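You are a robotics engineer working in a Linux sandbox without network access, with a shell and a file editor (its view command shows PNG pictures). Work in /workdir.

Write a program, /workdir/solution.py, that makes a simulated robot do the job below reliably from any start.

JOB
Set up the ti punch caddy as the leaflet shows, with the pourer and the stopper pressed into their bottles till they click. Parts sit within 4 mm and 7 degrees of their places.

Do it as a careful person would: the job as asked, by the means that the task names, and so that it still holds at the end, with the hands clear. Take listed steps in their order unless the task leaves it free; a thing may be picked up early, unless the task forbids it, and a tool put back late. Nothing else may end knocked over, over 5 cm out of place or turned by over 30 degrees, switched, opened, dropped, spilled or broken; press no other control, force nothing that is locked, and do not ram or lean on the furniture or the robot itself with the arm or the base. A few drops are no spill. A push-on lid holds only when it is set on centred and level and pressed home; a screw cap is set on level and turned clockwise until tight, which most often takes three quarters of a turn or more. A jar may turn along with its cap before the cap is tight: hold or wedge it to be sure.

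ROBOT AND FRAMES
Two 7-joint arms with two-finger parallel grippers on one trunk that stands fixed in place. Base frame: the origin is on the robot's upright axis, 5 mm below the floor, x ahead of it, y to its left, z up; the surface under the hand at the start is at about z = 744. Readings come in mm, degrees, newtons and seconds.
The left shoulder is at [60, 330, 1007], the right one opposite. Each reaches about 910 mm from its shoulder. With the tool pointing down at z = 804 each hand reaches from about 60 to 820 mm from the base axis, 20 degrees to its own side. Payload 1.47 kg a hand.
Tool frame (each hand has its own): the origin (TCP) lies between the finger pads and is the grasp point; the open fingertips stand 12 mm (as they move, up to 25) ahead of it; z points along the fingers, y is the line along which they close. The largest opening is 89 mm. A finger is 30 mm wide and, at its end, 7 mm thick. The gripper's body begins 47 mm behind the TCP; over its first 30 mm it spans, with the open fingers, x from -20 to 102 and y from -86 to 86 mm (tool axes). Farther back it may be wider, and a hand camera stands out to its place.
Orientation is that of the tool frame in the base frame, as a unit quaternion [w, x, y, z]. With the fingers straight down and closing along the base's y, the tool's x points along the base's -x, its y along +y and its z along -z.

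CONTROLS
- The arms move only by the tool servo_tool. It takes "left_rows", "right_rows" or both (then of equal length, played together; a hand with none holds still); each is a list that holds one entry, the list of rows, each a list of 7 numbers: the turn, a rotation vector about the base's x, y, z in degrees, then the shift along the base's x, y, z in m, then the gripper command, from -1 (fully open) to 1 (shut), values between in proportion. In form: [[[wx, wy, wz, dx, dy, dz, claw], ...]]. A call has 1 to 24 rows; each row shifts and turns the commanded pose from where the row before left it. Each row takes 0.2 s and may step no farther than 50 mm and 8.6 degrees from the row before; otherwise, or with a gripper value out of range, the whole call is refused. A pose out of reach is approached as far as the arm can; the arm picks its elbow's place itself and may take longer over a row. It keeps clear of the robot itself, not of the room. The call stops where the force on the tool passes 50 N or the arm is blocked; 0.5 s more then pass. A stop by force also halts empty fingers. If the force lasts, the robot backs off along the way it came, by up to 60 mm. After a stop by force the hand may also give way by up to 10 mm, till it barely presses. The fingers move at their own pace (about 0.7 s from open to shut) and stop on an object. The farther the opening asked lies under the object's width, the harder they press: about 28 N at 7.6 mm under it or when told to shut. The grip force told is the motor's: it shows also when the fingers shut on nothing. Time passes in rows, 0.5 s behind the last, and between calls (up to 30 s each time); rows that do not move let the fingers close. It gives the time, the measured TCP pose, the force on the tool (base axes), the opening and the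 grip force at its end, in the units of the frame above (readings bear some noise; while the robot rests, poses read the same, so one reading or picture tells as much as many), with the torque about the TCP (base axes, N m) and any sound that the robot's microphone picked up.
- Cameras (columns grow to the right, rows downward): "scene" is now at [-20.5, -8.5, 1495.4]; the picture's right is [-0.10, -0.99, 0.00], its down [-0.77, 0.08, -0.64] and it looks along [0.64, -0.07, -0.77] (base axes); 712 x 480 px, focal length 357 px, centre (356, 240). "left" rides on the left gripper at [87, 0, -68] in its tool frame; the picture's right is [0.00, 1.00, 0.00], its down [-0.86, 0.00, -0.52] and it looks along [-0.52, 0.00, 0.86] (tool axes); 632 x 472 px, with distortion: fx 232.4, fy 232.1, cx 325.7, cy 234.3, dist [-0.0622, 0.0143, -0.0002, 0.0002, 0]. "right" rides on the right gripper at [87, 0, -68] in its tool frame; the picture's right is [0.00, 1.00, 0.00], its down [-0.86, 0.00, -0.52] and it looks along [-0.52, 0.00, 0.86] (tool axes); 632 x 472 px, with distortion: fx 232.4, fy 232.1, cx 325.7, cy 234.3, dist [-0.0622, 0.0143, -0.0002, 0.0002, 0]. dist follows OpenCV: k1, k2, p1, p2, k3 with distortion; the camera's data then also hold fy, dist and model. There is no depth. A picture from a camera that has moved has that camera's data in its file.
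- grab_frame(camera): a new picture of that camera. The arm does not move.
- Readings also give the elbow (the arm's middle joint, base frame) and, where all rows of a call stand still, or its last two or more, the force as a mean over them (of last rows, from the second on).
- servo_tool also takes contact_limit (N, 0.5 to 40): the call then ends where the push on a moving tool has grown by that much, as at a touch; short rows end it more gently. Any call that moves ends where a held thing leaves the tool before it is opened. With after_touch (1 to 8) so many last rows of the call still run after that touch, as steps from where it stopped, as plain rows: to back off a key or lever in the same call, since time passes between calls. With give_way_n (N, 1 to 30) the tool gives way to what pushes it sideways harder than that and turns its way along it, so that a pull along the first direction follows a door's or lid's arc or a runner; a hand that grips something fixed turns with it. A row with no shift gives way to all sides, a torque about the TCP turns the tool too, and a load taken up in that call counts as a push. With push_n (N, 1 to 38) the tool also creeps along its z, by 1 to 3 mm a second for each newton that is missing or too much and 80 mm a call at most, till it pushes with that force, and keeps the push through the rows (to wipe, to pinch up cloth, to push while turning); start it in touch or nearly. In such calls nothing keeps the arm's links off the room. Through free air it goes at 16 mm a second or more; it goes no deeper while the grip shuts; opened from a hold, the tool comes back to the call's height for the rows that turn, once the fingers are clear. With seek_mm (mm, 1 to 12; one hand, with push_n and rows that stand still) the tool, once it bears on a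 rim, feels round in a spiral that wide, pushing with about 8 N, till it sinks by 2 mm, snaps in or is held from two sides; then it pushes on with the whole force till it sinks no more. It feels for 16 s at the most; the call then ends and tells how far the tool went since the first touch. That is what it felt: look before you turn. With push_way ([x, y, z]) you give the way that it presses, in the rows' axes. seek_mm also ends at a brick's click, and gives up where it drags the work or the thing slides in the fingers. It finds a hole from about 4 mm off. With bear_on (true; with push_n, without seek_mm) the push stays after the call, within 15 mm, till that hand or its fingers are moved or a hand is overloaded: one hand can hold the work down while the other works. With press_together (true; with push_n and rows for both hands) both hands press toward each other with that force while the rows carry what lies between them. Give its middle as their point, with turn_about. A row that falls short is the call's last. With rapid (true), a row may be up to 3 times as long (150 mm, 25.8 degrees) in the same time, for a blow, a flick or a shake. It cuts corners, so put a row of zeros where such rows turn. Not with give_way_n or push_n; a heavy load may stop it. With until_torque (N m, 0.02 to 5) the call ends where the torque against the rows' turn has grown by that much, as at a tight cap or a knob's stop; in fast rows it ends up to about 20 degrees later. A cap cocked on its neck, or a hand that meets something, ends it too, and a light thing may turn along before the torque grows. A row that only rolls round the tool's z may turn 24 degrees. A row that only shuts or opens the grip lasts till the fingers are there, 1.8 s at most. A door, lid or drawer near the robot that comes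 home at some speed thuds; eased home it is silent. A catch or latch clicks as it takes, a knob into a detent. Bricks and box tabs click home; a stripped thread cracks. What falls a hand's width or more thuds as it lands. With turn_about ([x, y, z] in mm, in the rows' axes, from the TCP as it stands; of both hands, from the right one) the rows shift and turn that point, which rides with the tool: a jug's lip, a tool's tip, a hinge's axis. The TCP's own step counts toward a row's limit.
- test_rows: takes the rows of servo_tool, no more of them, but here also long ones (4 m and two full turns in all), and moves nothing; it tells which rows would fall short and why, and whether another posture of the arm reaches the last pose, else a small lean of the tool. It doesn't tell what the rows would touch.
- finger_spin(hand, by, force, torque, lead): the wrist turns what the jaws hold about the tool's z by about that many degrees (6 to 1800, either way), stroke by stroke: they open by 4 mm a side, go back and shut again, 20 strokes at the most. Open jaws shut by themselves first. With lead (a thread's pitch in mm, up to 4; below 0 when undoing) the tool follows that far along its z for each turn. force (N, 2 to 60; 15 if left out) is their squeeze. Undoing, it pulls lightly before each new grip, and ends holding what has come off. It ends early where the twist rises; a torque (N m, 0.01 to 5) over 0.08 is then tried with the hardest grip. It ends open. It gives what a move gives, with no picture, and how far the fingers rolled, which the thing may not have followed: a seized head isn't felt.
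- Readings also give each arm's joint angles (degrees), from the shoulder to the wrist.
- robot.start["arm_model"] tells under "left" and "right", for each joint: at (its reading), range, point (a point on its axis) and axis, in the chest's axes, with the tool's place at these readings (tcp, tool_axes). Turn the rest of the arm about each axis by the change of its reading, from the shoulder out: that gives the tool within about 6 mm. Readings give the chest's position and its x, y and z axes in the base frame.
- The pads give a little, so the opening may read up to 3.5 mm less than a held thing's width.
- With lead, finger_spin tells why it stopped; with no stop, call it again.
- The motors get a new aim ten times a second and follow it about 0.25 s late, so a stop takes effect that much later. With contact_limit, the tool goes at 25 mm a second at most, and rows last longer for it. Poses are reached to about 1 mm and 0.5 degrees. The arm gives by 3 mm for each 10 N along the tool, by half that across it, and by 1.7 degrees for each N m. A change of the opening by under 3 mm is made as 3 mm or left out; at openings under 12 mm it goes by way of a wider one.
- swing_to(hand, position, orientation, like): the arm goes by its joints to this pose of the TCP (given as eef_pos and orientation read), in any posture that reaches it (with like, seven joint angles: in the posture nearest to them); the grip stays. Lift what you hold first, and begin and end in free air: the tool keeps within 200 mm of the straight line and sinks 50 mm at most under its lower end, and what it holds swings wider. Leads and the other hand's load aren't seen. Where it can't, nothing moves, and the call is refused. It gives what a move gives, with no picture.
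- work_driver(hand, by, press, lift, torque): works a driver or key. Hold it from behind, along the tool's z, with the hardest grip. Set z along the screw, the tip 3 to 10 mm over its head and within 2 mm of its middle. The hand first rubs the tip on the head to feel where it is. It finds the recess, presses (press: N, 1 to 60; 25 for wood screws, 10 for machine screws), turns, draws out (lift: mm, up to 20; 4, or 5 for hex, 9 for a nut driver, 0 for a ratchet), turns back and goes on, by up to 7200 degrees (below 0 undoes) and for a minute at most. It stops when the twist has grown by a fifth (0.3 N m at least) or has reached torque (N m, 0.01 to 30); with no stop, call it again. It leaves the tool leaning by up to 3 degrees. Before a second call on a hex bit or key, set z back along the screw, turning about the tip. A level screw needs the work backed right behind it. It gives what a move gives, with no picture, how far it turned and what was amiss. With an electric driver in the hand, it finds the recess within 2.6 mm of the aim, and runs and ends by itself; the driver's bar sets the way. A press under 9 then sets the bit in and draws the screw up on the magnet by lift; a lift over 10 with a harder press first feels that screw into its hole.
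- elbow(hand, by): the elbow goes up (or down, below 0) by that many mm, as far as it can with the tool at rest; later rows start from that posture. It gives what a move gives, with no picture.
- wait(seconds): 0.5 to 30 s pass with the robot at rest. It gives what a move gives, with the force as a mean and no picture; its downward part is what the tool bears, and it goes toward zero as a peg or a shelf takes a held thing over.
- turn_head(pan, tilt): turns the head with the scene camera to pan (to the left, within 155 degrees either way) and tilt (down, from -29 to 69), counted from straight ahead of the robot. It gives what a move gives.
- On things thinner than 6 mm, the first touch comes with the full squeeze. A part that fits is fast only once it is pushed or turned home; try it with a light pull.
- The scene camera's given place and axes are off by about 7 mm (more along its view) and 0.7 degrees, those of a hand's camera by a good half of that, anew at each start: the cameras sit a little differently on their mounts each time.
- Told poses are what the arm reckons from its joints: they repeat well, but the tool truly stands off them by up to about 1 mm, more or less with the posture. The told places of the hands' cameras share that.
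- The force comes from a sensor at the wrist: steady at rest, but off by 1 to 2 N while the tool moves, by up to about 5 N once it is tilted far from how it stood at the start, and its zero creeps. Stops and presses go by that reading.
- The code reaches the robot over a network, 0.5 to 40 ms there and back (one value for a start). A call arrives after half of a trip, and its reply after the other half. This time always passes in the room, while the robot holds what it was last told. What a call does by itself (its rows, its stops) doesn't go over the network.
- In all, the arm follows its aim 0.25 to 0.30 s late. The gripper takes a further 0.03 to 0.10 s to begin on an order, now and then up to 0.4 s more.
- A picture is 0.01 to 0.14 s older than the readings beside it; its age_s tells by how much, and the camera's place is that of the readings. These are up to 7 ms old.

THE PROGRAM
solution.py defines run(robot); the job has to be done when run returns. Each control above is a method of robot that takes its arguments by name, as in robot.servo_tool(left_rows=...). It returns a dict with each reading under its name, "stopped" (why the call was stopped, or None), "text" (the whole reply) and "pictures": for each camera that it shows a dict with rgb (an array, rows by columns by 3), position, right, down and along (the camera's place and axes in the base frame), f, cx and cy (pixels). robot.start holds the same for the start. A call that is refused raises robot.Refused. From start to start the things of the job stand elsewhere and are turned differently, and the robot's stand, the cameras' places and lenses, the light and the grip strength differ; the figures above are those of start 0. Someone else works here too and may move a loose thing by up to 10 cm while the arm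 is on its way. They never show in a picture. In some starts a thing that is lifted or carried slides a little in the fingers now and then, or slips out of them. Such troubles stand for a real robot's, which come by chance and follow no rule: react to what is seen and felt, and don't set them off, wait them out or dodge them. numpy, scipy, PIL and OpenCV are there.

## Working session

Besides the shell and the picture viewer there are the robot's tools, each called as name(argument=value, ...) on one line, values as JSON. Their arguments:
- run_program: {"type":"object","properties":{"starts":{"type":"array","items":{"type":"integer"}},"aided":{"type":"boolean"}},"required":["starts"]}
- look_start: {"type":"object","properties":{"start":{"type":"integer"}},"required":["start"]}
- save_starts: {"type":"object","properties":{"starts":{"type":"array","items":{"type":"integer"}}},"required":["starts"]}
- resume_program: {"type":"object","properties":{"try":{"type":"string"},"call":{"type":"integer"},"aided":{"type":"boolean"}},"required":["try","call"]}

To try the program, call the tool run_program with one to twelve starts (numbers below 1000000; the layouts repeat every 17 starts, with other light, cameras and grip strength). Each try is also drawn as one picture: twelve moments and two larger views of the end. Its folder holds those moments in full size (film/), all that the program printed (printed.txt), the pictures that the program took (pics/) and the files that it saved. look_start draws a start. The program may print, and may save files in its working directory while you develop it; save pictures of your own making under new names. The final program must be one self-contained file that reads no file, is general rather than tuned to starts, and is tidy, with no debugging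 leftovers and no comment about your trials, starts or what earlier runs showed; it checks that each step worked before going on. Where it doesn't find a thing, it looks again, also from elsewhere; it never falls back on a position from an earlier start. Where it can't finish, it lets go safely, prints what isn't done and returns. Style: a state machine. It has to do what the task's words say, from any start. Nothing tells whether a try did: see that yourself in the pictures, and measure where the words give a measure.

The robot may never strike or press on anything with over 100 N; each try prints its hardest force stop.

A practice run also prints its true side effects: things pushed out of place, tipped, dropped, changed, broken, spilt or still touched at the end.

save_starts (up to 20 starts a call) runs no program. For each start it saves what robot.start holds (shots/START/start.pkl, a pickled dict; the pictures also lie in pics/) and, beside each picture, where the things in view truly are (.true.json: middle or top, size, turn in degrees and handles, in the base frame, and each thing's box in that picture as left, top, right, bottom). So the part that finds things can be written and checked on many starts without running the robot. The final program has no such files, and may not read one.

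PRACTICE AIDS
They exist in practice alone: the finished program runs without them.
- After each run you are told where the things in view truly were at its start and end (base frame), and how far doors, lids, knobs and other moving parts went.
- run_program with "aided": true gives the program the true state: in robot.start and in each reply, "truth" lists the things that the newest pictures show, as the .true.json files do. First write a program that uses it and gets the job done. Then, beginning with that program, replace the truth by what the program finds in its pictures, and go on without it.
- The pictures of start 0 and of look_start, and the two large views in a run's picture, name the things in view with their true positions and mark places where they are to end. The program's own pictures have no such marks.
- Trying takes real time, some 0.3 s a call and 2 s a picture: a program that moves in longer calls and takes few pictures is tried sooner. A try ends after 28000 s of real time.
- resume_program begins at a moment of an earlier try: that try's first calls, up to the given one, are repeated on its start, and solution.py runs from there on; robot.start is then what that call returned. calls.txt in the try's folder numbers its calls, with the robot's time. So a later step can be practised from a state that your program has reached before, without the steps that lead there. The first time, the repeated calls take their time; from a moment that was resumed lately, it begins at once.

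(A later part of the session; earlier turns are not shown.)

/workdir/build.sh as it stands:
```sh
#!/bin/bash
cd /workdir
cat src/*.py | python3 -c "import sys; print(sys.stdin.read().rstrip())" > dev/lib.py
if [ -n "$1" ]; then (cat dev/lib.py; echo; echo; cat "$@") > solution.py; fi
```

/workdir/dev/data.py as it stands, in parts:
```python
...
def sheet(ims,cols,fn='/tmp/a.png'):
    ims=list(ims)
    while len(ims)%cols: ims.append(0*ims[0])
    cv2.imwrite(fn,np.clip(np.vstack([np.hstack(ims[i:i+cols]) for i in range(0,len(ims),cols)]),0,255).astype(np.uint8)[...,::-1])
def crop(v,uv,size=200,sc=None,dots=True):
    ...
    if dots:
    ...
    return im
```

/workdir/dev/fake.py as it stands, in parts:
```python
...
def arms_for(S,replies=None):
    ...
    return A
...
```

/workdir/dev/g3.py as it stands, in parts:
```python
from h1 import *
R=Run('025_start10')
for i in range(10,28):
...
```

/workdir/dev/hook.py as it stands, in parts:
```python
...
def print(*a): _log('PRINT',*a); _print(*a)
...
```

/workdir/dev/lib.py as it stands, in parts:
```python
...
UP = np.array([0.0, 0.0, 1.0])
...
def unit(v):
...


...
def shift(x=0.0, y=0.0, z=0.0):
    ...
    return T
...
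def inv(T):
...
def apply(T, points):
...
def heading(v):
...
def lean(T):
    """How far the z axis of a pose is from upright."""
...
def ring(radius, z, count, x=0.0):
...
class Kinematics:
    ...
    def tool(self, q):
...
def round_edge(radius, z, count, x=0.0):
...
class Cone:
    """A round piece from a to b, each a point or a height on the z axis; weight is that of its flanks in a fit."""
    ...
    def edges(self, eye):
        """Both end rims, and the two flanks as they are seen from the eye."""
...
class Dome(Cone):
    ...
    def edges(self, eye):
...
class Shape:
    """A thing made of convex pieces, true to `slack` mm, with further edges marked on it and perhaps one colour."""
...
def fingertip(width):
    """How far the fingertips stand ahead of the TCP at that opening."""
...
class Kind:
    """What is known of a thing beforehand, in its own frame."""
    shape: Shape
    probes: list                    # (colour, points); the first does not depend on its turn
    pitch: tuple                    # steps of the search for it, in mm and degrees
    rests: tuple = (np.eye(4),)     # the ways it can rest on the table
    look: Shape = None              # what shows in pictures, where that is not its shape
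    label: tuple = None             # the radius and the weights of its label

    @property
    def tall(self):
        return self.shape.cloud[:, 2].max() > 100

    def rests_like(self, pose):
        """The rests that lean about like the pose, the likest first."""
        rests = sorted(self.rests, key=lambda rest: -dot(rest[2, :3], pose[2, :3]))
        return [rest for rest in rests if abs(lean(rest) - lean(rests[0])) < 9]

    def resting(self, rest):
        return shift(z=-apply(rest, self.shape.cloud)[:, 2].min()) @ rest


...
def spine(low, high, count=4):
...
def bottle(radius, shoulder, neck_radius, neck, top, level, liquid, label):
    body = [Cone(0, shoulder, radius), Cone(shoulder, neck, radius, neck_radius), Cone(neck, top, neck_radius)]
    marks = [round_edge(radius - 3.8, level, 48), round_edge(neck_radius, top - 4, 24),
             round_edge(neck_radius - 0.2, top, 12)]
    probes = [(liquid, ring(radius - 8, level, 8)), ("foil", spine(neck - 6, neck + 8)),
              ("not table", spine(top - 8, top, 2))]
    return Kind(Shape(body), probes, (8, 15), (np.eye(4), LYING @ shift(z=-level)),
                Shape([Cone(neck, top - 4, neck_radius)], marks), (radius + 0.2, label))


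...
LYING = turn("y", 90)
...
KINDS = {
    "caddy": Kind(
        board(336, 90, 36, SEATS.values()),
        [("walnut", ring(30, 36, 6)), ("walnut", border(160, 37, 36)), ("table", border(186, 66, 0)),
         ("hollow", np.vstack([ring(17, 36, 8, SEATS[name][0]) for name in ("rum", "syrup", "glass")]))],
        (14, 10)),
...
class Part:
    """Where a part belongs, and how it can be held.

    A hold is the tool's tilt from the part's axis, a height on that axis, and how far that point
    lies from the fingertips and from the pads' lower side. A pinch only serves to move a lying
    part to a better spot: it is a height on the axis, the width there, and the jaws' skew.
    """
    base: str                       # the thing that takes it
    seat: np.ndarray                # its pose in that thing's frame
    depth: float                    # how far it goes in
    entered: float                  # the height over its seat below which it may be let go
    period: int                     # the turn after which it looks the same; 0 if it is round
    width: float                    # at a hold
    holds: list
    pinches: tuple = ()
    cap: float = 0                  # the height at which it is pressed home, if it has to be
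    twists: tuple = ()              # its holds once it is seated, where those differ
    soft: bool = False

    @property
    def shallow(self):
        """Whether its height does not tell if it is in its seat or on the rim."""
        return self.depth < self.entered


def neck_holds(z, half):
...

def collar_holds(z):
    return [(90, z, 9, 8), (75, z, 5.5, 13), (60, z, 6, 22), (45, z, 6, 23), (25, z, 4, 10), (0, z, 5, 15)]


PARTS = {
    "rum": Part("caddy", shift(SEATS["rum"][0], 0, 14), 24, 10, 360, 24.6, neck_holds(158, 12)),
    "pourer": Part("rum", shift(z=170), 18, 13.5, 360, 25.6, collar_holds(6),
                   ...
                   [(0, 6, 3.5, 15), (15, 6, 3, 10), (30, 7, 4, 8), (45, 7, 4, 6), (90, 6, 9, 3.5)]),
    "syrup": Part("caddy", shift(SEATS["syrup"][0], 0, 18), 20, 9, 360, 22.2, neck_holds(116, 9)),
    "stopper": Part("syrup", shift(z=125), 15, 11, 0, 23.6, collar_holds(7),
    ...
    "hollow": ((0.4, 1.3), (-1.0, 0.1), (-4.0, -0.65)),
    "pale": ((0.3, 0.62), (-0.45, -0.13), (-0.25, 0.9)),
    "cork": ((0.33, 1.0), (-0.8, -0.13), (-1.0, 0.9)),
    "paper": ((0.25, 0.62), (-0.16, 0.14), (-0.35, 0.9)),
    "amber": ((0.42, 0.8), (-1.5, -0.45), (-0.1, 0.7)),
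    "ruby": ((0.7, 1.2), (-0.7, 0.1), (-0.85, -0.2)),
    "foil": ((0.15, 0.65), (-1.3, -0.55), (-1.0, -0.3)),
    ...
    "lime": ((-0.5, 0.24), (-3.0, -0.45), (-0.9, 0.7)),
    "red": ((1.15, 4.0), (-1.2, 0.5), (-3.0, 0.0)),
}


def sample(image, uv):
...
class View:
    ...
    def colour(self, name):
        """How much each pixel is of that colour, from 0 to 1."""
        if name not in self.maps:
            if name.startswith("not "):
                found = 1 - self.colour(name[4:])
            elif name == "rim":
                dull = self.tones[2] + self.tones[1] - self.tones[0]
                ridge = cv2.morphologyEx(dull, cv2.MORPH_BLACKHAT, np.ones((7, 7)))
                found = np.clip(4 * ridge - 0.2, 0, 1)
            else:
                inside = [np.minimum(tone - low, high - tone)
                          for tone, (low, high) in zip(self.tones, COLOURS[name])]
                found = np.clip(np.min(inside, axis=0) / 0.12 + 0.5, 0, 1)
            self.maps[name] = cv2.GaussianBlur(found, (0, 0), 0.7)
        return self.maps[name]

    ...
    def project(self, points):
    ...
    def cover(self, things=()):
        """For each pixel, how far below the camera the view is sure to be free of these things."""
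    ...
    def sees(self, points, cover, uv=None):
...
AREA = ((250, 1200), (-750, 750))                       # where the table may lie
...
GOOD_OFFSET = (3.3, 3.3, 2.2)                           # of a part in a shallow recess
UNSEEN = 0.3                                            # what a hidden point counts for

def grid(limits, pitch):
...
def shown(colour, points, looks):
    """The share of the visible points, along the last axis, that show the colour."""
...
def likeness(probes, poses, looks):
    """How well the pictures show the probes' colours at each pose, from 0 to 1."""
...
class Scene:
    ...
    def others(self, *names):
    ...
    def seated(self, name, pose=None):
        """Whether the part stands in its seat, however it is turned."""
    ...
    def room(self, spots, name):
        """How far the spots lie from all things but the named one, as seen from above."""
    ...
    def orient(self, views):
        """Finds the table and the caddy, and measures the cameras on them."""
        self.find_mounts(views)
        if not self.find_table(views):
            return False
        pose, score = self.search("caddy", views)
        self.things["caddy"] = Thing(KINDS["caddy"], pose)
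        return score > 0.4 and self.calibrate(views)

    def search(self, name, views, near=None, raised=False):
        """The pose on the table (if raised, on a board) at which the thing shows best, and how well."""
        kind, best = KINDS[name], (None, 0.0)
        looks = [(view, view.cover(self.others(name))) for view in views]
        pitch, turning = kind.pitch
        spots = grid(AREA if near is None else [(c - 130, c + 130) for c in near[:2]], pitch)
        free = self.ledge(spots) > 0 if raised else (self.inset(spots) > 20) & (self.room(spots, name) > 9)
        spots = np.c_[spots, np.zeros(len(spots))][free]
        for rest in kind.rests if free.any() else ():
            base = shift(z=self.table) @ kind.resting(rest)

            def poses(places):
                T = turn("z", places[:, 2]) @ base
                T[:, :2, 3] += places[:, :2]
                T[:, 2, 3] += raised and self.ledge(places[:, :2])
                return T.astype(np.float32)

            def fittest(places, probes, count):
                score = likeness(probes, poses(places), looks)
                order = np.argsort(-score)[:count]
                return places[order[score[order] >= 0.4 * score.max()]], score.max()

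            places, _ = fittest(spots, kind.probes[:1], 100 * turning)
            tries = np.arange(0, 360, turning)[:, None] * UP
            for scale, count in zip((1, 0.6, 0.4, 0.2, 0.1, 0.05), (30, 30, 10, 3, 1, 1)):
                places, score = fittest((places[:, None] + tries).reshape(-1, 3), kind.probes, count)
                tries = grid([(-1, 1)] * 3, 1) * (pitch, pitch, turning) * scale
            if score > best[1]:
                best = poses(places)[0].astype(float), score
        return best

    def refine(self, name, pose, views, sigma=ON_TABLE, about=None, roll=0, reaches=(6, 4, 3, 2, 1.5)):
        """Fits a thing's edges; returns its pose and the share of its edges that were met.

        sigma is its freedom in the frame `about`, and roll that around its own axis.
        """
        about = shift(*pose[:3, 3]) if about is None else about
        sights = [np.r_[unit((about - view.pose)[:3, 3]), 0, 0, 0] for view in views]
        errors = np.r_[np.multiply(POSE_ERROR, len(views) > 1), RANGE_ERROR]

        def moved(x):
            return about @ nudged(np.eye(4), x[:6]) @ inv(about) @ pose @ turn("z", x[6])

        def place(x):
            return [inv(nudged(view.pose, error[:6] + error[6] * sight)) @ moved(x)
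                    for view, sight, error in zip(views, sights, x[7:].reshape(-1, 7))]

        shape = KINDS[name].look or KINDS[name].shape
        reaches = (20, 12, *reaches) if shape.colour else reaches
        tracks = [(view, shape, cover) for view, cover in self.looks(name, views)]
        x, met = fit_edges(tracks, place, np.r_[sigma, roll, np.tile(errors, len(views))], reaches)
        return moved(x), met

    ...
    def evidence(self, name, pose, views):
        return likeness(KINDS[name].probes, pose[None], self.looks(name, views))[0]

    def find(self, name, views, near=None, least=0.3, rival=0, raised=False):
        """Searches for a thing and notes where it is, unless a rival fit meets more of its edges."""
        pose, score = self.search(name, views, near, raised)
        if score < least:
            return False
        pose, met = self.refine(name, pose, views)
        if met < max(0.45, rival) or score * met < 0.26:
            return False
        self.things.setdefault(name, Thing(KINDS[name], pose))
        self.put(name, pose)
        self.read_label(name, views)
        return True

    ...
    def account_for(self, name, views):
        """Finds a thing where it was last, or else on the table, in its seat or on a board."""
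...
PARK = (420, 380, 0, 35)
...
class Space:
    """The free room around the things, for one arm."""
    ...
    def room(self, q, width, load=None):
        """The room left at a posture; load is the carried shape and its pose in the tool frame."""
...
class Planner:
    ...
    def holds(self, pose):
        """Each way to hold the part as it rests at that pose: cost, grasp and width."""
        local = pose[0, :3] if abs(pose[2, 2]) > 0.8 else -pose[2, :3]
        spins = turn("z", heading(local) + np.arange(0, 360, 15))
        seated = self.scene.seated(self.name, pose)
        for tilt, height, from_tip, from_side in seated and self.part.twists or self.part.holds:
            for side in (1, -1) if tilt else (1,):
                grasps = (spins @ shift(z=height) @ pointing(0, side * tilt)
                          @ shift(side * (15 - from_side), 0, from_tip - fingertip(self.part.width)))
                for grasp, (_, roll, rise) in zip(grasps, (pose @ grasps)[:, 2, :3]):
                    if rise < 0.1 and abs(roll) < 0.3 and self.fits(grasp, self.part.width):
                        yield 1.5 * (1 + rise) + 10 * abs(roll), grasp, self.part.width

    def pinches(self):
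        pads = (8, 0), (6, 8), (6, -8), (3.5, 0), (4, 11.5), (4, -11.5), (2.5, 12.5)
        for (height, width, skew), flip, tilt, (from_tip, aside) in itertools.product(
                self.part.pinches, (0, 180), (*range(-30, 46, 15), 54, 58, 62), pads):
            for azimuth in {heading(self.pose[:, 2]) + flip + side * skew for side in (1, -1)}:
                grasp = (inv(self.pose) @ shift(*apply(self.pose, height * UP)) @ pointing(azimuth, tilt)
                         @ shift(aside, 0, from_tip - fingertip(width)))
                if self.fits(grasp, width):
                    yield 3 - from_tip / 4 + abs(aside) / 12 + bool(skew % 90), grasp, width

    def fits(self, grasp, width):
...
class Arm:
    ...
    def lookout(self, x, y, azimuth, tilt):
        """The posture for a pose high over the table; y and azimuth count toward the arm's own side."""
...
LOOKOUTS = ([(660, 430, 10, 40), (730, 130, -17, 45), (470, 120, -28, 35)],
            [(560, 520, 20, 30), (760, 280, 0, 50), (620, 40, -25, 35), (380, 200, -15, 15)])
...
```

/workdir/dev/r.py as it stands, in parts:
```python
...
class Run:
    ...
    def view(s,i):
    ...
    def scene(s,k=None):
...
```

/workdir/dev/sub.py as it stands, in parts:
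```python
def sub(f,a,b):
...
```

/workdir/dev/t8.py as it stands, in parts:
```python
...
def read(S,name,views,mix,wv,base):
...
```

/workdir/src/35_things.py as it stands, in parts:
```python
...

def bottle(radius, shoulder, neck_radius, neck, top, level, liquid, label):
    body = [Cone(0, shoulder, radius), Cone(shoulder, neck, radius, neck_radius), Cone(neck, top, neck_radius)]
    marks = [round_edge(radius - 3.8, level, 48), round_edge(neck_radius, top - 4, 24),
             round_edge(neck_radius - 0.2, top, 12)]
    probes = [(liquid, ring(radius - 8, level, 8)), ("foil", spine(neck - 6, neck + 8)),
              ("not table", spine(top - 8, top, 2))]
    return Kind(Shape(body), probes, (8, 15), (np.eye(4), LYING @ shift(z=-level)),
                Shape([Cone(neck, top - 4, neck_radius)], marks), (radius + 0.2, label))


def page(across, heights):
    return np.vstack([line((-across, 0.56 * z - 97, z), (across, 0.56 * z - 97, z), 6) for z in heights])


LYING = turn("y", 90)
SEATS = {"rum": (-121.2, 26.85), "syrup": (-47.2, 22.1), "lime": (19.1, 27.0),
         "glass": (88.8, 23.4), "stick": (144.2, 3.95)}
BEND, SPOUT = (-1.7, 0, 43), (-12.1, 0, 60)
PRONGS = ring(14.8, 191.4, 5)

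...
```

```bash
cd /workdir/dev && cat sub.py && cat > /tmp/e.py <<'E'
from sub import sub
sub('35','''    label: tuple = None             # the radius and the weights of its label
''','''    label: tuple = None             # the radius and the weights of its label
    fallen: "Kind" = None           # its probes and look when it lies, where those differ

    def seen(self, pose):
        return self.fallen if self.fallen and lean(pose) > 45 else self
''')
sub('35','''    return Kind(Shape(body), probes, (8, 15), (np.eye(4), LYING @ shift(z=-level)),
                Shape([Cone(neck, top - 4, neck_radius)], marks), (radius + 0.2, label))
''','''    around = [ring(r, z, 4)[1::2] for r, z in ((radius + 18, 15), (radius + 18, level), (neck_radius + 14, top - 10))]
    fallen = Kind(
        Shape(body[:2] + [Cone(neck, top - 3, neck_radius)], slack=1),
        [("not table", ring(10, level / 2, 4)), ("cork", spine(12, level - 10, 8)), ("cork", spine(neck + 5, top - 8)),
         ("table", np.vstack(around + [spine(-30, top + 22, 2)]))],
        (8, 10))
    return Kind(Shape(body), probes, (8, 90), (np.eye(4), LYING @ shift(z=-level / 2)),
                Shape([Cone(neck, top - 4, neck_radius)], marks), (radius + 0.2, label), fallen)
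''')
sub('40','''"pale": ((0.3, 0.62)''','''"pale": ((0.26, 0.62)''')
sub('40','''"ruby": ((0.7, 1.2), (-0.7, 0.1), (-0.85, -0.2)),''','''"ruby": ((0.62, 1.2), (-0.7, 0.1), (-0.85, -0.2)),''')
sub('40','''(-3.0, 0.0)),
}
''','''(-3.0, 0.0)),
}
GLAZED = ("amber", "ruby", "foil")      # these wash out when seen from steeply above
''')
sub('40','''            self.maps[name] = cv2.Gauss''','''            if name in GLAZED:
                found = np.maximum(found, 0.35 * self.colour("not table"))
            self.maps[name] = cv2.Gauss''')
sub('50','''        pose, score = self.search("caddy", views)
''','''        pose, score = next(self.search("caddy", views))
''')
sub('50','''        """The pose on the table (if raised, on a board) at which the thing shows best, and how well."""
        kind, best = KINDS[name], (None, 0.0)
        looks = [(view, view.cover(self.others(name))) for view in views]
        pitch, turning = kind.pitch
        spots = grid(AREA if near is None else [(c - 130, c + 130) for c in near[:2]], pitch)
''','''        """For each way to rest on the table (if raised, on a board): where it shows best, and how well."""
        kind, looks = KINDS[name], self.looks(name, views)
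        rests = kind.rests if near is None else kind.rests_like(self.things[name].pose)
        spots = grid(AREA if near is None else [(c - 130, c + 130) for c in near[:2]], kind.pitch[0])
''')
sub('50','''        for rest in kind.rests if free.any() else ():
            base = shift(z=self.table) @ kind.resting(rest)
''','''        for rest in rests if free.any() else ():
            base = shift(z=self.table) @ kind.resting(rest)
            probes, (pitch, turning) = kind.seen(rest).probes, kind.seen(rest).pitch
''')
sub('50','''fittest(spots, kind.probes[:1], 100 * turning)''','''fittest(spots, probes[:1], 100 * turning)''')
sub('50','''.reshape(-1, 3), kind.probes, count)''','''.reshape(-1, 3), probes, count)''')
sub('50','''            if score > best[1]:
                best = poses(places)[0].astype(float), score
        return best
''','''            yield poses(places)[0].astype(float), score
''')
sub('50','''        shape = KINDS[name].look or KINDS[name].shape
''','''        kind = KINDS[name].seen(pose)
        shape = kind.look or kind.shape
''')
sub('50','''likeness(KINDS[name].probes, pose[None]''','''likeness(KINDS[name].seen(pose).probes, pose[None]''')
sub('50','''        pose, score = self.search(name, views, near, raised)
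        if score < least:
            return False
        pose, met = self.refine(name, pose, views)
        if met < max(0.45, rival) or score * met < 0.26:
''','''        fits = [(*self.refine(name, pose, views), score)
                for pose, score in self.search(name, views, near, raised) if score >= least]
        pose, met, score = max(fits, key=lambda fit: fit[1] * fit[2], default=(None, 0, 0))
        if met < max(0.45, rival) or score * met < 0.26:
''')
sub('35','''    twists: tuple = ()              # its holds once it is seated, where those differ
''','''    twists: tuple = ()              # its holds once it is seated, where those differ
    belly: tuple = None             # the width and the holds once it has fallen, where those differ
''')
sub('35','''def collar_holds(z):''','''def belly_holds(z):
    return [(tilt, z, 12, 15) for tilt in (45, 60, 75, 90)]


def collar_holds(z):''')
sub('35','''24.6, neck_holds(158, 12)),''','''24.6, neck_holds(158, 12),
                belly=(52, belly_holds(75))),''')
sub('35','''22.2, neck_holds(116, 9)),''','''22.2, neck_holds(116, 9),
                  belly=(42, belly_holds(53))),''')
sub('60','''        seated = self.scene.seated(self.name, pose)
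        for tilt, height, from_tip, from_side in seated and self.part.twists or self.part.holds:
''','''        part, seated = self.part, self.scene.seated(self.name, pose)
        width, holds = part.belly if part.belly and lean(pose) > 45 else (part.width, part.holds)
        for tilt, height, from_tip, from_side in part.twists if part.twists and seated else holds:
''')
sub('60','''from_tip - fingertip(self.part.width)))''','''from_tip - fingertip(width)))''')
sub('60','''self.fits(grasp, self.part.width):
                        yield 1.5 * (1 + rise) + 10 * abs(roll), grasp, self.part.width''','''self.fits(grasp, width):
                        yield 1.5 * (1 + rise) + 10 * abs(roll), grasp, width''')
E
PYTHONPATH=. python /tmp/e.py; sed -i "s/^_wrap(Scene,'search'.*$/_wrap(Scene,'find',lambda s,o,n,*a,**k:_log('  find',n,o,k))/" hook.py; cd .. && ./build.sh dev/hook.py; cd dev; cat > s3.py <<'E'
from r import *
R=Run('025_start10'); S=R.scene(); V=[R.view(i) for i in range(10,28)]
for vs in V[:8],V[8:]:
  for p,sc in S.search('rum',vs):
    q,m=S.refine('rum',p,vs); print(apply(p,85*UP),lean(p),sc,apply(q,85*UP),heading(q[:,2]),m)
print(S.account_for('rum',V[:8])); P=S.things['rum'].pose
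ims=[]
for v in V:
    e=KINDS['rum'].fallen.shape.edges(apply(inv(P),v.pose[:3,3])); pts=apply(P,e[:,:3]); ok=v.sees(pts,v.cover(S.others('rum')))
    if ok.mean()>0.5: ims.append(crop(v,v.project(pts),250)); print([shown(c,apply(P,p)[None],S.looks('rum',[v]))[0].round(2).item() for c,p in KINDS['rum'].fallen.probes])
sheet(ims[:5],5)
E
python s3.py; OMP_NUM_THREADS=1 python sv.py
```

```text
def sub(f,a,b):
    import glob
    f=glob.glob(f'/workdir/src/{f}*')[0] if '/' not in f else f
    s=open(f).read(); assert s.count(a)==1,(f,a,s.count(a)); open(f,'w').write(s.replace(a,b))
[934.8   -5.2  830.18] 0.0 0.5166900972238021 [936.05   0.92 830.18] 43.83254636042296 0.2893401015228426
[453.25  33.54 771.05] 90.0 0.9610528689676874 [460.75  33.29 771.05] -119.90733836672841 0.565284178187404
[924.4  -14.8  830.18] 0.0 0.5180895515145864 [926.62 -12.41 830.18] 146.8246096570624 0.25894736842105265
[451.9   32.25 771.05] 90.0 0.9576648732019525 [458.25  31.64 771.05] -120.90307415043611 0.4306122448979592
True
[1.0, 0.92, 0.86, 0.94]
[1.0, 0.92, 0.73, 1.0]
[1.0, 0.45, 0.95, 1.0]
[1.0, 0.8, 0.99, 1.0]
[1.0, 0.9, 0.89, 1.0]
[1.0, 0.63, 0.96, 1.0]
[1.0, 0.84, 0.98, 1.0]
[1.0, 0.9, 0.78, 0.93]
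[1.0, 0.96, 0.9, 0.96]
[1.0, 0.92, 0.72, 1.0]
1 10s True cad 77/93 lea 92/97 blo 99/100 rum 64/92 syr 85/83 lim 99/100 sto 85/87 pou 85/83 sti 91/84 gla 75/85
0 11s True cad 72/88 lea 94/80 blo 97/96 rum 84/87 syr 84/81 lim 99/99 sto 84/85 pou 83/84 sti 94/87 gla 78/82
2 11s True cad 78/91 lea 90/96 blo 94/100 rum 86/89 syr 80/84 lim 99/100 sto 71/83 pou 82/71 sti 89/88 gla 85/85
3 11s True cad 77/91 lea 96/87 blo 98/99 rum 85/87 SYRUP MISSING lim 99/96 sto 88/75 pou 85/82 sti 88/86 gla 72/62
4 10s True cad 76/92 lea 93/86 blo 99/100 rum 75/83 syr 83/79 lim 99/100 sto 82/85 pou 85/84 sti 90/90 gla 73/78
5 10s True cad 74/94 lea 93/89 blo 98/100 rum 82/90 syr 77/81 lim 99/100 sto 83/83 pou 87/73 sti 94/92 gla 83/86
6 10s True cad 72/92 lea 96/86 blo 98/100 rum 78/89 syr 71/82 lim 99/99 sto 91/83 pou 84/81 sti 93/89 gla 82/84
7 10s True cad 74/85 lea 93/81 blo 98/96 rum 89/78 syr 74/70 lim 97/93 sto 84/72 pou 85/80 sti 91/88 gla 79/79
8 10s True cad 75/93 lea 94/96 blo 98/100 rum 82/90 syr 71/81 lim 99/100 sto 87/84 pou 85/71 sti 93/89 gla 74/84
9 10s True cad 74/87 lea 95/89 blo 98/98 rum 82/84 syr 73/79 lim 99/100 sto 78/74 pou 86/67 sti 91/88 gla 79/69
10 11s True cad 72/89 lea 96/83 blo 97/100 rum 73/89 syr 77/67 lim 98/98 sto 80/80 pou 83/94 sti 93/83 gla 77/73
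11 11s True cad 75/93 lea 93/95 blo 97/99 rum 84/90 syr 80/83 lim 99/100 sto 84/78 pou 88/73 sti 93/86 gla 78/74
12 11s True cad 75/92 lea 91/92 blo 90/100 rum 85/90 syr 86/82 lim 99/100 sto 79/90 pou 82/76 sti 95/85 gla 75/80
13 11s True cad 76/91 lea 92/88 blo 99/100 rum 80/90 syr 73/73 lim 100/99 sto 81/87 pou 81/71 sti 93/86 gla 79/76
14 12s True cad 75/90 lea 95/85 blo 99/100 rum 80/87 syr 71/76 lim 98/98 sto 92/84 pou 85/87 sti 93/84 gla 72/68
15 11s True cad 77/92 lea 95/90 blo 98/100 rum 81/89 syr 75/72 lim 99/100 sto 93/82 pou 82/78 sti 92/85 gla 79/78
33 12s True cad 73/89 lea 92/72 blo 97/100 rum 84/88 syr 79/78 lim 97/99 sto 84/82 pou 80/81 sti 94/86 gla 83/80
16 12s True cad 75/88 lea 92/80 blo 97/97 rum 82/81 syr 78/72 lim 97/99 sto 82/78 pou 80/75 sti 93/81 gla 81/75
103 10s True cad 79/91 lea 96/85 blo 98/100 rum 83/89 SYRUP MISSING lim 98/99 sto 80/88 pou 79/73 sti 92/86 gla 82/81
102 12s True cad 77/90 lea 93/97 blo 97/97 rum 86/90 syr 83/78 lim 99/100 sto 85/84 pou 86/91 sti 95/86 gla 80/78
104 12s True cad 78/90 lea 87/94 blo 73/100 rum 74/77 syr 77/80 lim 99/99 sto 78/81 pou 84/72 sti 91/86 gla 79/78
105 12s True cad 77/90 lea 96/89 blo 98/99 rum 78/83 SYRUP MISSING lim 99/94 sto 82/77 pou 84/79 sti 92/76 gla 67/65
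106 11s True cad 77/93 lea 92/96 blo 98/100 rum 79/86 syr 84/82 lim 100/100 sto 79/87 pou 86/85 sti 91/91 gla 77/77
108 12s True cad 72/93 lea 95/90 blo 98/100 rum 82/88 syr 73/80 lim 98/99 sto 88/86 pou 85/89 sti 92/93 gla 79/80
110 11s True cad 74/94 lea 79/89 blo 84/100 rum 79/89 syr 75/76 lim 98/99 sto 77/83 pou 85/72 sti 91/89 gla 74/84
111 11s True cad 78/94 lea 96/99 blo 99/100 rum 78/90 syr 74/87 lim 98/99 sto 82/88 pou 87/74 sti 93/93 gla 79/83
115 11s True cad 76/91 lea 94/85 blo 99/100 rum 78/92 syr 73/78 lim 100/100 sto 83/86 pou 81/73 sti 95/89 gla 79/82
116 11s True cad 75/92 lea 94/91 blo 99/100 rum 84/89 syr 74/83 lim 98/100 sto 95/82 pou 86/83 sti 93/87 gla 77/76
```

View /tmp/a.png

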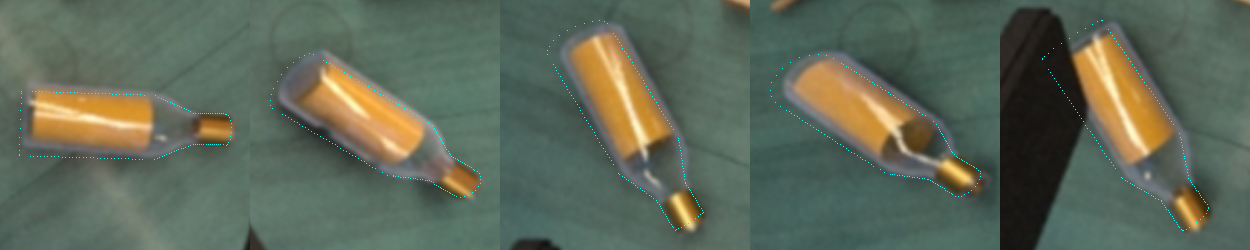

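```bash
cd /workdir/dev && cat > /tmp/e.py <<'E'
from sub import sub
s=open('/workdir/src/35_things.py').read()
a=s.index('def bottle('); b=s.index('def page(')
s=s[:a]+'''def bottle(radius, shoulder, neck_radius, neck, top, level, liquid, label):
    body = Shape([Cone(0, shoulder, radius), Cone(shoulder, neck, radius, neck_radius), Cone(neck, top, neck_radius)])
    foil = Cone(neck, top - 4, neck_radius)
    beside = [ring(r, z, 4)[1::2] for r, z in ((radius + 14, 15), (radius + 14, level), (radius, top - 10))]
    fallen = Kind(
        body,
        [("not table", ring(10, level / 2, 4)), ("warm", spine(10, level - 5, 8)), ("warm", spine(neck + 4, top - 8)),
         ("table", np.vstack(beside + [spine(-25, top + 18, 2)]))],
        (8, 10), look=Shape([Cone(6, level, radius - 3.8), foil], colour="warm", slack=1))
    marks = [round_edge(radius - 3.8, level, 48), round_edge(neck_radius, top - 4, 24),
             round_edge(neck_radius - 0.2, top, 12)]
    return Kind(
        body,
        [(liquid, ring(radius - 8, level, 8)), ("foil", spine(neck - 6, neck + 8)),
         ("not table", spine(top - 8, top, 2)), ("table", ring(radius + 16, level, 12))],
        (8, 360), (np.eye(4), LYING @ shift(z=-level / 2)), Shape([foil], marks), (radius + 0.2, label), fallen)


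'''+s[b:]
open('/workdir/src/35_things.py','w').write(s)
sub('40','''    "paper": (''','''    "warm": ((0.42, 1.6), (-2.0, -0.08), (-1.2, 0.9)),
    "paper": (''')
sub('50','''            places, _ = fittest(spots, probes[:1], 100 * turning)
            tries = np.arange(0, 360, turning)[:, None] * UP
            for scale, count in zip((1, 0.6, 0.4, 0.2, 0.1, 0.05), (30, 30, 10, 3, 1, 1)):
                places, score = fittest((places[:, None] + tries).reshape(-1, 3), probes, count)
                tries = grid([(-1, 1)] * 3, 1) * (pitch, pitch, turning) * scale
            yield poses(places)[0].astype(float), score
''','''            likely, _ = fittest(spots, probes[:1], 100 * turning)
            for _ in range(CANDIDATES):
                places, tries = likely, np.arange(0, 360, turning)[:, None] * UP
                for scale, count in zip((1, 0.6, 0.4, 0.2, 0.1, 0.05), (30, 30, 10, 3, 1, 1)):
                    places, score = fittest((places[:, None] + tries).reshape(-1, 3), probes, count)
                    tries = grid([(-1, 1)] * 3, 1) * (pitch, pitch, turning) * scale
                yield poses(places)[0].astype(float), score
                likely = likely[np.linalg.norm((likely - places)[:, :2], axis=1) > 30]
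                if score > 0.7 or not len(likely):
                    break
''')
sub('50','''score[order] >= 0.4 * score.max()''','''score[order] >= 0.3 * score.max()''')
sub('50','''UNSEEN = 0.3 ''','''CANDIDATES = 4                                          # how many doubtful places a search brings up
UNSEEN = 0.3 ''')
E
PYTHONPATH=. python /tmp/e.py;  cd .. && ./build.sh dev/hook.py; cd dev; sed -i 's/fallen.shape/fallen.look/' s3.py
python s3.py | grep -v '^\[[01]\.'; OMP_NUM_THREADS=1 python sv.py | cut -d' ' -f1,2,10-14 | paste - - ; 
```

```text
[302.8   61.2  830.18] 0.0 0.48782262485791456 [307.26  59.45 830.18] 80.1037195120334 0.12154696132596685
[ 331.6  -123.6   830.18] 0.0 0.4792797204300965 [ 330.1  -120.7   830.18] 56.50292566444163 0.1778975741239892
[320.4  -92.4  830.18] 0.0 0.4761426741226046 [321.58 -87.78 830.18] -110.46268626753154 0.2116788321167883
[ 337.2  -136.4   830.18] 0.0 0.4783330191119827 [ 334.92 -136.32  830.18] -21.515520709712852 0.17933130699088146
[455.62  31.3  771.05] 90.0 0.9543966536077237 [460.84  27.63 771.05] -122.05844216811464 0.7035714285714286
[1074.    200.4   830.18] 0.0 0.4686350320150599 [1077.71  203.35  830.18] 110.40710059710841 0.15151515151515152
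[ 324.4  -117.2   830.18] 0.0 0.4655337272220001 [ 323.71 -122.96  830.18] 135.65596163132736 0.16224188790560473
[301.2   59.6  830.18] 0.0 0.4636008625380425 [300.11  60.98 830.18] -6.7925682603055355 0.17880794701986755
[1074.    141.2   830.18] 0.0 0.4602985813903437 [1072.28  141.26  830.18] 112.6932939250502 0.12680115273775217
[456.16  30.97 771.05] 90.0 0.9516046183804932 [462.32  26.67 771.05] -123.58470458446806 0.630057803468208
True
0 20s rum 79/87 syr 81/81 lim	1 21s rum 67/93 syr 78/83 lim
2 22s rum 83/89 syr 78/84 lim	3 21s rum 82/87 syr 69/84 lim
4 19s rum 73/83 syr 80/78 lim	5 18s rum 70/91 syr 77/82 lim
6 19s rum 73/89 syr 68/82 lim	7 25s rum 83/78 syr 74/72 lim
8 23s rum 79/90 syr 72/80 lim	9 19s rum 79/84 syr 75/78 lim
10 18s rum 74/89 syr 75/67 lim	11 18s rum 80/91 syr 78/83 lim
13 21s rum 78/90 syr 72/73 lim	12 23s rum 82/90 syr 80/81 lim
14 20s rum 72/87 syr 69/76 lim	15 25s rum 79/88 syr 76/72 lim
16 19s rum 77/81 syr 71/73 lim	33 20s rum 78/89 syr 71/78 lim
102 19s rum 80/90 syr 80/78 lim	103 23s rum 80/89 SYRUP MISSING lim
104 23s rum 74/77 syr 77/80 lim	105 28s rum 78/83 syr 66/75 lim
106 26s rum 76/86 syr 81/82 lim	108 21s rum 76/88 syr 70/80 lim
110 25s rum 76/89 syr 74/76 lim	111 20s rum 77/90 syr 74/87 lim
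115 23s rum 76/92 syr 71/77 lim	116 23s rum 75/89 syr 72/83 lim
```

View /tmp/a.png

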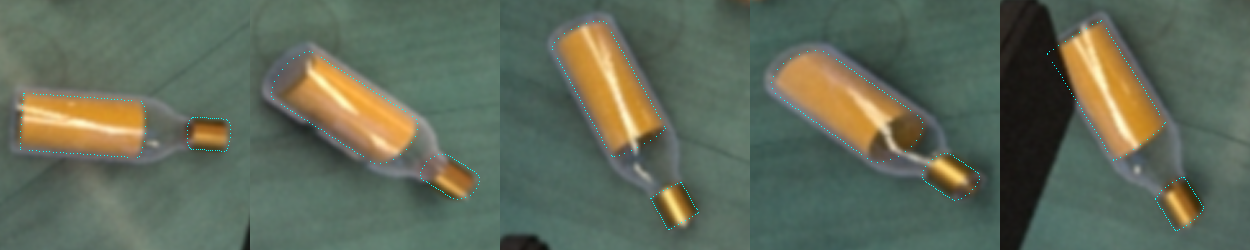

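```bash
cd /workdir/dev && cat > /tmp/e.py <<'E'
from sub import sub
sub('50','''        kind, looks = KINDS[name], self.looks(name, views)
''','''        kind, looks, best = KINDS[name], self.looks(name, views), 0
''')
sub('50','''                if score > 0.7 or not len(likely):''','''                best = max(best, score)
                if best > 0.7 or not len(likely):''')
E
PYTHONPATH=. python /tmp/e.py;  cd .. && ./build.sh dev/hook.py; cd dev; cat fake.py; cat > s1.py <<'E'
from r import *
from fake import *
R=Run('033_start103'); S=R.scene(); V=[R.view(i) for i in range(18)]
for vs in (V[:8],V):
  for p,sc in S.search('syrup',vs):
    q,m=S.refine('syrup',p,vs); print(lean(p),round(sc,2),q[:3,3],round(m,2))
E
python s1.py; cat ../src/20_kin*
```

```text
from r import *
import lib
np.set_printoptions(precision=1,suppress=True,linewidth=200)
class Rob:
    Refused=RuntimeError
    def __init__(s,st): s.start=st
def arms_for(S,replies=None):
    st=pickle.load(open('/workdir/shots/0/start.pkl','rb'))
    A=[Arm(Rob(st),h,S) for h in HANDS]; A[0].other,A[1].other=A[::-1]
    for i,a in enumerate(A):
        if replies: a.reply=replies[i]
        else: setq(a,a.lookout(*PARK))
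    return A
def setq(a,q,w=None):
    T=a.kinematics.tool(q); a.reply=dict(a.reply); h=a.hand
    a.reply[h+'_joint angles']=q; a.reply[h+'_eef_pos']=T[:3,3]; a.reply[h+'_orientation']=np.roll(Rotation.from_matrix(T[:3,:3]).as_quat(),1)
    if w is not None: a.reply[h+'_gripper_width']=w
0.0 0.54 [1031.2  662.7  746.2] 0.12
0.0 0.55 [1036.9  622.9  746.2] 0.19
0.0 0.53 [1037.   610.2  746.2] 0.24
0.0 0.51 [1042.9  565.2  746.2] 0.15
90.0 0.58 [1059.   724.6  767.1] 0.06
90.0 0.57 [634.3 536.6 767.1] 0.04
90.0 0.55 [416.6 516.3 767.1] 0.16
90.0 0.65 [1082.7  673.   767.1] 0.21
0.0 0.53 [409.6 534.2 746.2] 0.79
0.0 0.48 [480.7 127.5 746.2] 0.38
0.0 0.48 [480.3 151.7 746.2] 0.33
0.0 0.46 [1062.5  420.9  746.2] 0.22
90.0 0.56 [409.9 515.4 767.1] 0.16
90.0 0.55 [636.3 549.1 767.1] 0.07
90.0 0.52 [625.2 551.7 767.1] 0.05
90.0 0.51 [657.4 488.8 767.1] 0.09
# -------------------------------------------------------------- kinematics

class Kinematics:
    """One arm. With all joints at zero it points straight up from its shoulder."""

    LINKS = np.array([[0, 0, 0], [0, 0, 0], [0, 0, 293], [52.5, 0, 0],
                      [-77.5, 0, 342.5], [0, 0, 0], [-76, 0, 97]])
    TOOL = shift(z=149.8) @ turn("z", 180)

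    def __init__(self, model, chest):
        self.shoulder = np.add(chest, model["point"][0])
        self.signs = np.where(np.arange(7) % 2, 1.0, np.sign(model["axis"][0][2]))
        self.low, self.high = np.array(model["range"], float).T

    def frames(self, q):
        """Poses of the seven links and the tool, for postures q of shape (..., 7)."""
        q = np.asarray(q, float) * self.signs
        T, out = shift(*self.shoulder), []
        for k, link in enumerate(self.LINKS):
            T = T @ shift(*link) @ turn("zy"[k % 2], q[..., k])
            out.append(T)
        return np.stack(out + [T @ self.TOOL], axis=-3)

    def tool(self, q):
        return self.frames(q)[..., 7, :, :]

    def slack(self, q):
        """Degrees left to the nearest joint stop."""
        return np.minimum(q - self.low, self.high - q).min(-1)

    def postures(self, T):
        """The elbow-up postures that put the tool at T, and how awkward each is."""
        upper, fore = self.LINKS[2] + self.LINKS[3], self.LINKS[4]
        a, b = np.linalg.norm(upper), np.linalg.norm(fore)
        rake_a, rake_b = np.arctan2(upper[0], upper[2]), np.arctan2(-fore[0], fore[2])
        q7 = np.tile(np.arange(-168.0, 169.0, 1.5), 2)
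        side = np.repeat([1.0, -1.0], len(q7) // 2)
        F6 = T @ inv(self.TOOL) @ turn("z", -q7) @ shift(*-self.LINKS[6])
        span = F6[:, :3, 3] - self.shoulder
        d = np.linalg.norm(span, axis=1)
        with np.errstate(invalid="ignore", divide="ignore"):
            q4 = np.arccos((d * d - a * a - b * b) / (2 * a * b)) + rake_a + rake_b
            cone = np.arccos((d * d + b * b - a * a) / (2 * d * b)) + rake_b
            u, v = dot(span, F6[:, :3, 2]) / d, -dot(span, F6[:, :3, 0]) / d
            q6 = np.arctan2(v, u) + side * np.arccos(np.cos(cone) / np.hypot(u, v))
        ok = np.isfinite(q4 + q6)
        q4, q6, q7, span = np.degrees(q4[ok]), wrap(np.degrees(q6[ok])), q7[ok], span[ok]
        F5 = (F6[ok] @ turn("y", -q6))[:, :3, :3]
        forearm = F5[:, :, 2]
        hinge = unit(np.cross(span, forearm))
        q5 = np.arctan2(dot(hinge, F5[:, :, 0]), dot(hinge, F5[:, :, 1]))
        F4 = np.stack([np.cross(hinge, forearm), hinge, forearm], axis=2)
        F3 = F4 @ turn("y", -q4)[:, :3, :3]
        s = np.where(F3[:, 2, 0] <= 0, 1.0, -1.0)
        q1 = np.arctan2(s * F3[:, 1, 2], s * F3[:, 0, 2])
        q2 = s * np.arccos(np.clip(F3[:, 2, 2], -1, 1))
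        q3 = np.arctan2(s * F3[:, 2, 1], -s * F3[:, 2, 0])
        q = np.c_[np.degrees([q1, q2, q3]).T, q4, np.degrees(q5), q6, q7] * self.signs
        swivel = np.degrees(np.arccos(np.clip(dot(hinge, unit(np.cross(UP, span))), -1, 1)))
        slack = self.slack(q)
        awkward = ((swivel / 45) ** 2 + (q[:, 4] / 130) ** 2 + (q7 / 150) ** 2
                   + (np.maximum(25 - slack, 0) / 12) ** 2 + (np.maximum(50 - q4, 0) / 15) ** 2)
        ok = (slack > 6) & (swivel < 75) & (q4 < 158) & (q6 < 135)
        return q[ok], awkward[ok]

    def settle(self, q, T):
        """The posture nearest to q that puts the tool at T, or None."""
        q = np.array(q, float)
        scale = np.array([1, 1, 1, 4, 4, 4.0])
        for _ in range(30):
            F = self.frames(q)
            error = difference(F[7], T) * scale
            if np.abs(error).max() < 0.1:
                return q if self.slack(q) > 3 else None
            axes = np.array([F[k, :3, 2 - k % 2] for k in range(7)]) * self.signs[:, None]
            J = (np.c_[np.radians(np.cross(axes, F[7, :3, 3] - F[:7, :3, 3])), axes] * scale).T
            step = J.T @ np.linalg.solve(J @ J.T + 0.003 * np.eye(6), error)
            q += step * min(1.0, 12 / np.abs(step).max())
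        return None
```

```bash
cd /workdir/dev && cat > s4.py <<'E'
from fake import *
import copy
R=Run('033_start103'); S=R.scene(); A=arms_for(S); v0=R.view(0); c=v0.cover()
def cov(ls,obl):
    xs,ys=np.arange(300,1001,100),np.arange(0,701,50); P=np.stack(np.meshgrid(xs,ys,[850],indexing='ij'),-1)[:,:,0].astype(float); n=0
    for a in A:
        for l in ls:
            v=copy.copy(v0); v.tool=a.kinematics.tool(a.lookout(*l)); n=n+v.sees(P,c)*(unit(v.pose[:3,3]-P)[...,2]<obl)*1
    return n
L=[LOOKOUTS[0]+[PARK],LOOKOUTS[1]+[PARK],[(430,330,55,35)],[(640,330,60,40),(330,450,35,25),(560,200,-60,30),(760,400,15,60)]]
for l in L: print(np.c_[cov(l,1),-cov(l,0)[:,:1]-1,cov(l,.87)])
for a in A:
  for l in L[2]+L[3]: print(l,a.lookout(*l),Space(S,a).room(a.lookout(*l),89))
E
python s4.py
```

```text
[[ 2  3  3  2  2  2  2  2  2  1  1  0  0  0  1 -1  2  2  2  1  2  1  1  1  1  0  0  0  0  0  1]
 [ 4  4  4  4  2  3  3  2  2  2  1  0  1  1  1 -1  2  2  3  3  1  1  2  1  1  1  0  0  1  1  1]
 [ 4  4  4  4  4  4  3  2  3  4  3  2  2  2  1 -1  2  2  2  3  2  2  2  1  1  2  1  1  2  2  1]
 [ 6  6  5  6  4  4  5  5  4  4  4  3  3  1  2 -1  4  3  3  4  3  2  3  3  2  2  2  3  3  1  2]
 [ 8  7  7  7  6  5  5  5  5  5  3  3  4  2  2 -1  6  6  5  6  5  4  4  4  4  4  2  2  3  2  2]
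 [ 8  8  7  7  6  6  4  4  5  5  5  4  3  2  2 -1  6  6  6  6  5  5  3  3  4  4  4  3  2  2  2]
 [ 6  6  5  4  4  4  4  4  4  4  4  3  3  1  1 -1  4  5  4  3  3  3  4  4  4  4  4  3  3  1  1]
 [ 4  4  4  4  4  4  4  4  4  4  3  3  3  2  1 -1  4  4  4  4  4  4  4  4  4  4  3  3  3  2  1]]
[[ 4  4  3  2  2  4  3  3  1  1  2  2  2  1  2 -1  4  3  2  1  1  2  1  2  0  0  1  2  2  1  2]
 [ 6  4  4  4  3  4  4  4  4  4  3  2  3  2  2 -1  4  3  3  3  2  2  2  2  3  3  1  1  3  2  2]
 [ 8  6  5  6  5  5  3  3  4  4  4  3  3  3  3 -1  4  4  3  4  3  3  1  1  2  2  2  1  2  2  2]
 [ 8  6  6  6  4  4  4  4  4  4  4  5  3  2  2 -1  6  4  3  3  3  2  2  2  2  2  2  4  2  1  1]
 [ 5  5  6  7  6  5  5  5  6  5  5  5  3  3  3 -1  3  3  4  4  4  4  4  4  4  4  4  4  2  2  2]
 [ 6  6  6  7  6  6  5  5  5  4  5  4  4  4  3 -1  4  4  4  5  5  5  4  4  4  4  5  4  4  4  3]
 [ 4  4  4  5  5  5  5  4  4  4  3  2  2  2  2 -1  4  4  4  4  4  4  4  3  3  4  3  2  2  2  2]
 [ 4  4  4  4  5  5  4  4  3  3  1  1  1  1  1 -1  4  4  4  4  5  5  4  4  3  3  1  1  1  1  1]]
[[ 0  0  0  0  1  1  1  1  0  1  1  1  1  1  1 -1  0  0  0  0  1  0  0  0  0  0  1  1  1  1  1]
 [ 0  0  0  1  1  1  1  1  1  1  1  1  1  1  1 -1  0  0  0  1  0  0  0  0  0  0  0  0  1  1  1]
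 [ 0  0  0  0  0  1  1  1  1  1  1  1  1  1  1 -1  0  0  0  0  0  0  0  0  0  0  0  0  1  1  1]
 [ 0  0  0  0  1  1  1  1  1  1  1  1  1  1  1 -1  0  0  0  0  1  0  0  0  0  0  1  1  1  1  1]
 [ 2  2  2  2  1  1  1  1  1  1  1  1  1  1  1 -1  2  2  2  2  1  1  1  1  1  1  1  1  1  1  1]
 [ 2  2  1  1  1  1  1  1  1  1  1  1  1  0  0 -1  2  2  1  1  1  1  1  1  1  1  1  1  1  0  0]
 [ 0  0  0  1  1  1  1  1  1  1  1  1  0  0  0 -1  0  0  0  1  1  1  1  1  1  1  1  1  0  0  0]
 [ 0  0  0  0  0  1  1  1  1  1  1  0  0  0  0 -1  0  0  0  0  0  1  1  1  1  1  1  0  0  0  0]]
[[ 2  2  2  1  1  1  2  2  1  2  2  2  2  2  2 -1  2  2  2  1  1  1  1  1  0  1  1  1  1  1  2]
 [ 4  4  4  3  3  3  3  3  1  2  2  2  2  2  2 -1  4  4  3  3  3  2  2  2  0  1  1  1  1  1  2]
 [ 4  4  4  3  3  4  4  2  2  2  2  2  2  2  2 -1  2  3  3  2  2  2  2  0  1  0  1  1  1  2  2]
 [ 3  3  3  3  4  3  3  3  3  3  2  2  2  2  1 -1  1  2  2  2  2  1  1  1  2  2  1  2  2  2  1]
 [ 2  2  2  4  3  3  3  2  3  3  3  1  1  1  2 -1  2  1  1  2  1  1  1  1  1  1  1  1  1  1  2]
 [ 4  2  2  1  1  2  4  4  3  3  3  2  1  2  2 -1  4  2  2  1  1  2  2  2  1  1  2  1  1  2  2]
 [ 4  5  3  3  3  2  3  3  3  3  3  3  3  3  2 -1  4  5  3  3  3  2  2  2  2  2  2  3  3  3  2]
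 [ 5  4  4  3  3  3  3  3  3  3  3  2  2  2  2 -1  5  4  4  3  3  3  3  3  3  3  3  2  2  2  2]]
(430, 330, 55, 35) [  7.9 -33.3   8.4 132.1 -29.9  70.8  78. ] 33.0
(640, 330, 60, 40) [ 50.7  10.4 -41.6  94.4 -33.5  66.7  81. ] 33.0
(330, 450, 35, 25) [-20.  -56.4   0.5 144.3  -6.5  68.   16.5] 28.08071450070406
(560, 200, -60, 30) [ 43.4  -9.2 -35.1 110.1  20.9  60.  -60. ] 33.0
(760, 400, 15, 60) [ 33.1  17.4 -42.6 107.3  -5.9   0.4  19.5] 33.0
(430, 330, 55, 35) [  7.9 -33.3   8.4 132.1 -29.9  70.8  78. ] 33.0
(640, 330, 60, 40) [ 50.7  10.4 -41.6  94.4 -33.5  66.7  81. ] 33.0
(330, 450, 35, 25) [-20.  -56.4   0.5 144.3  -6.5  68.   16.5] 28.08071450070406
(560, 200, -60, 30) [ 43.4  -9.2 -35.1 110.1  20.9  60.  -60. ] 33.0
(760, 400, 15, 60) [ 33.1  17.4 -42.6 107.3  -5.9   0.4  19.5] 33.0
```

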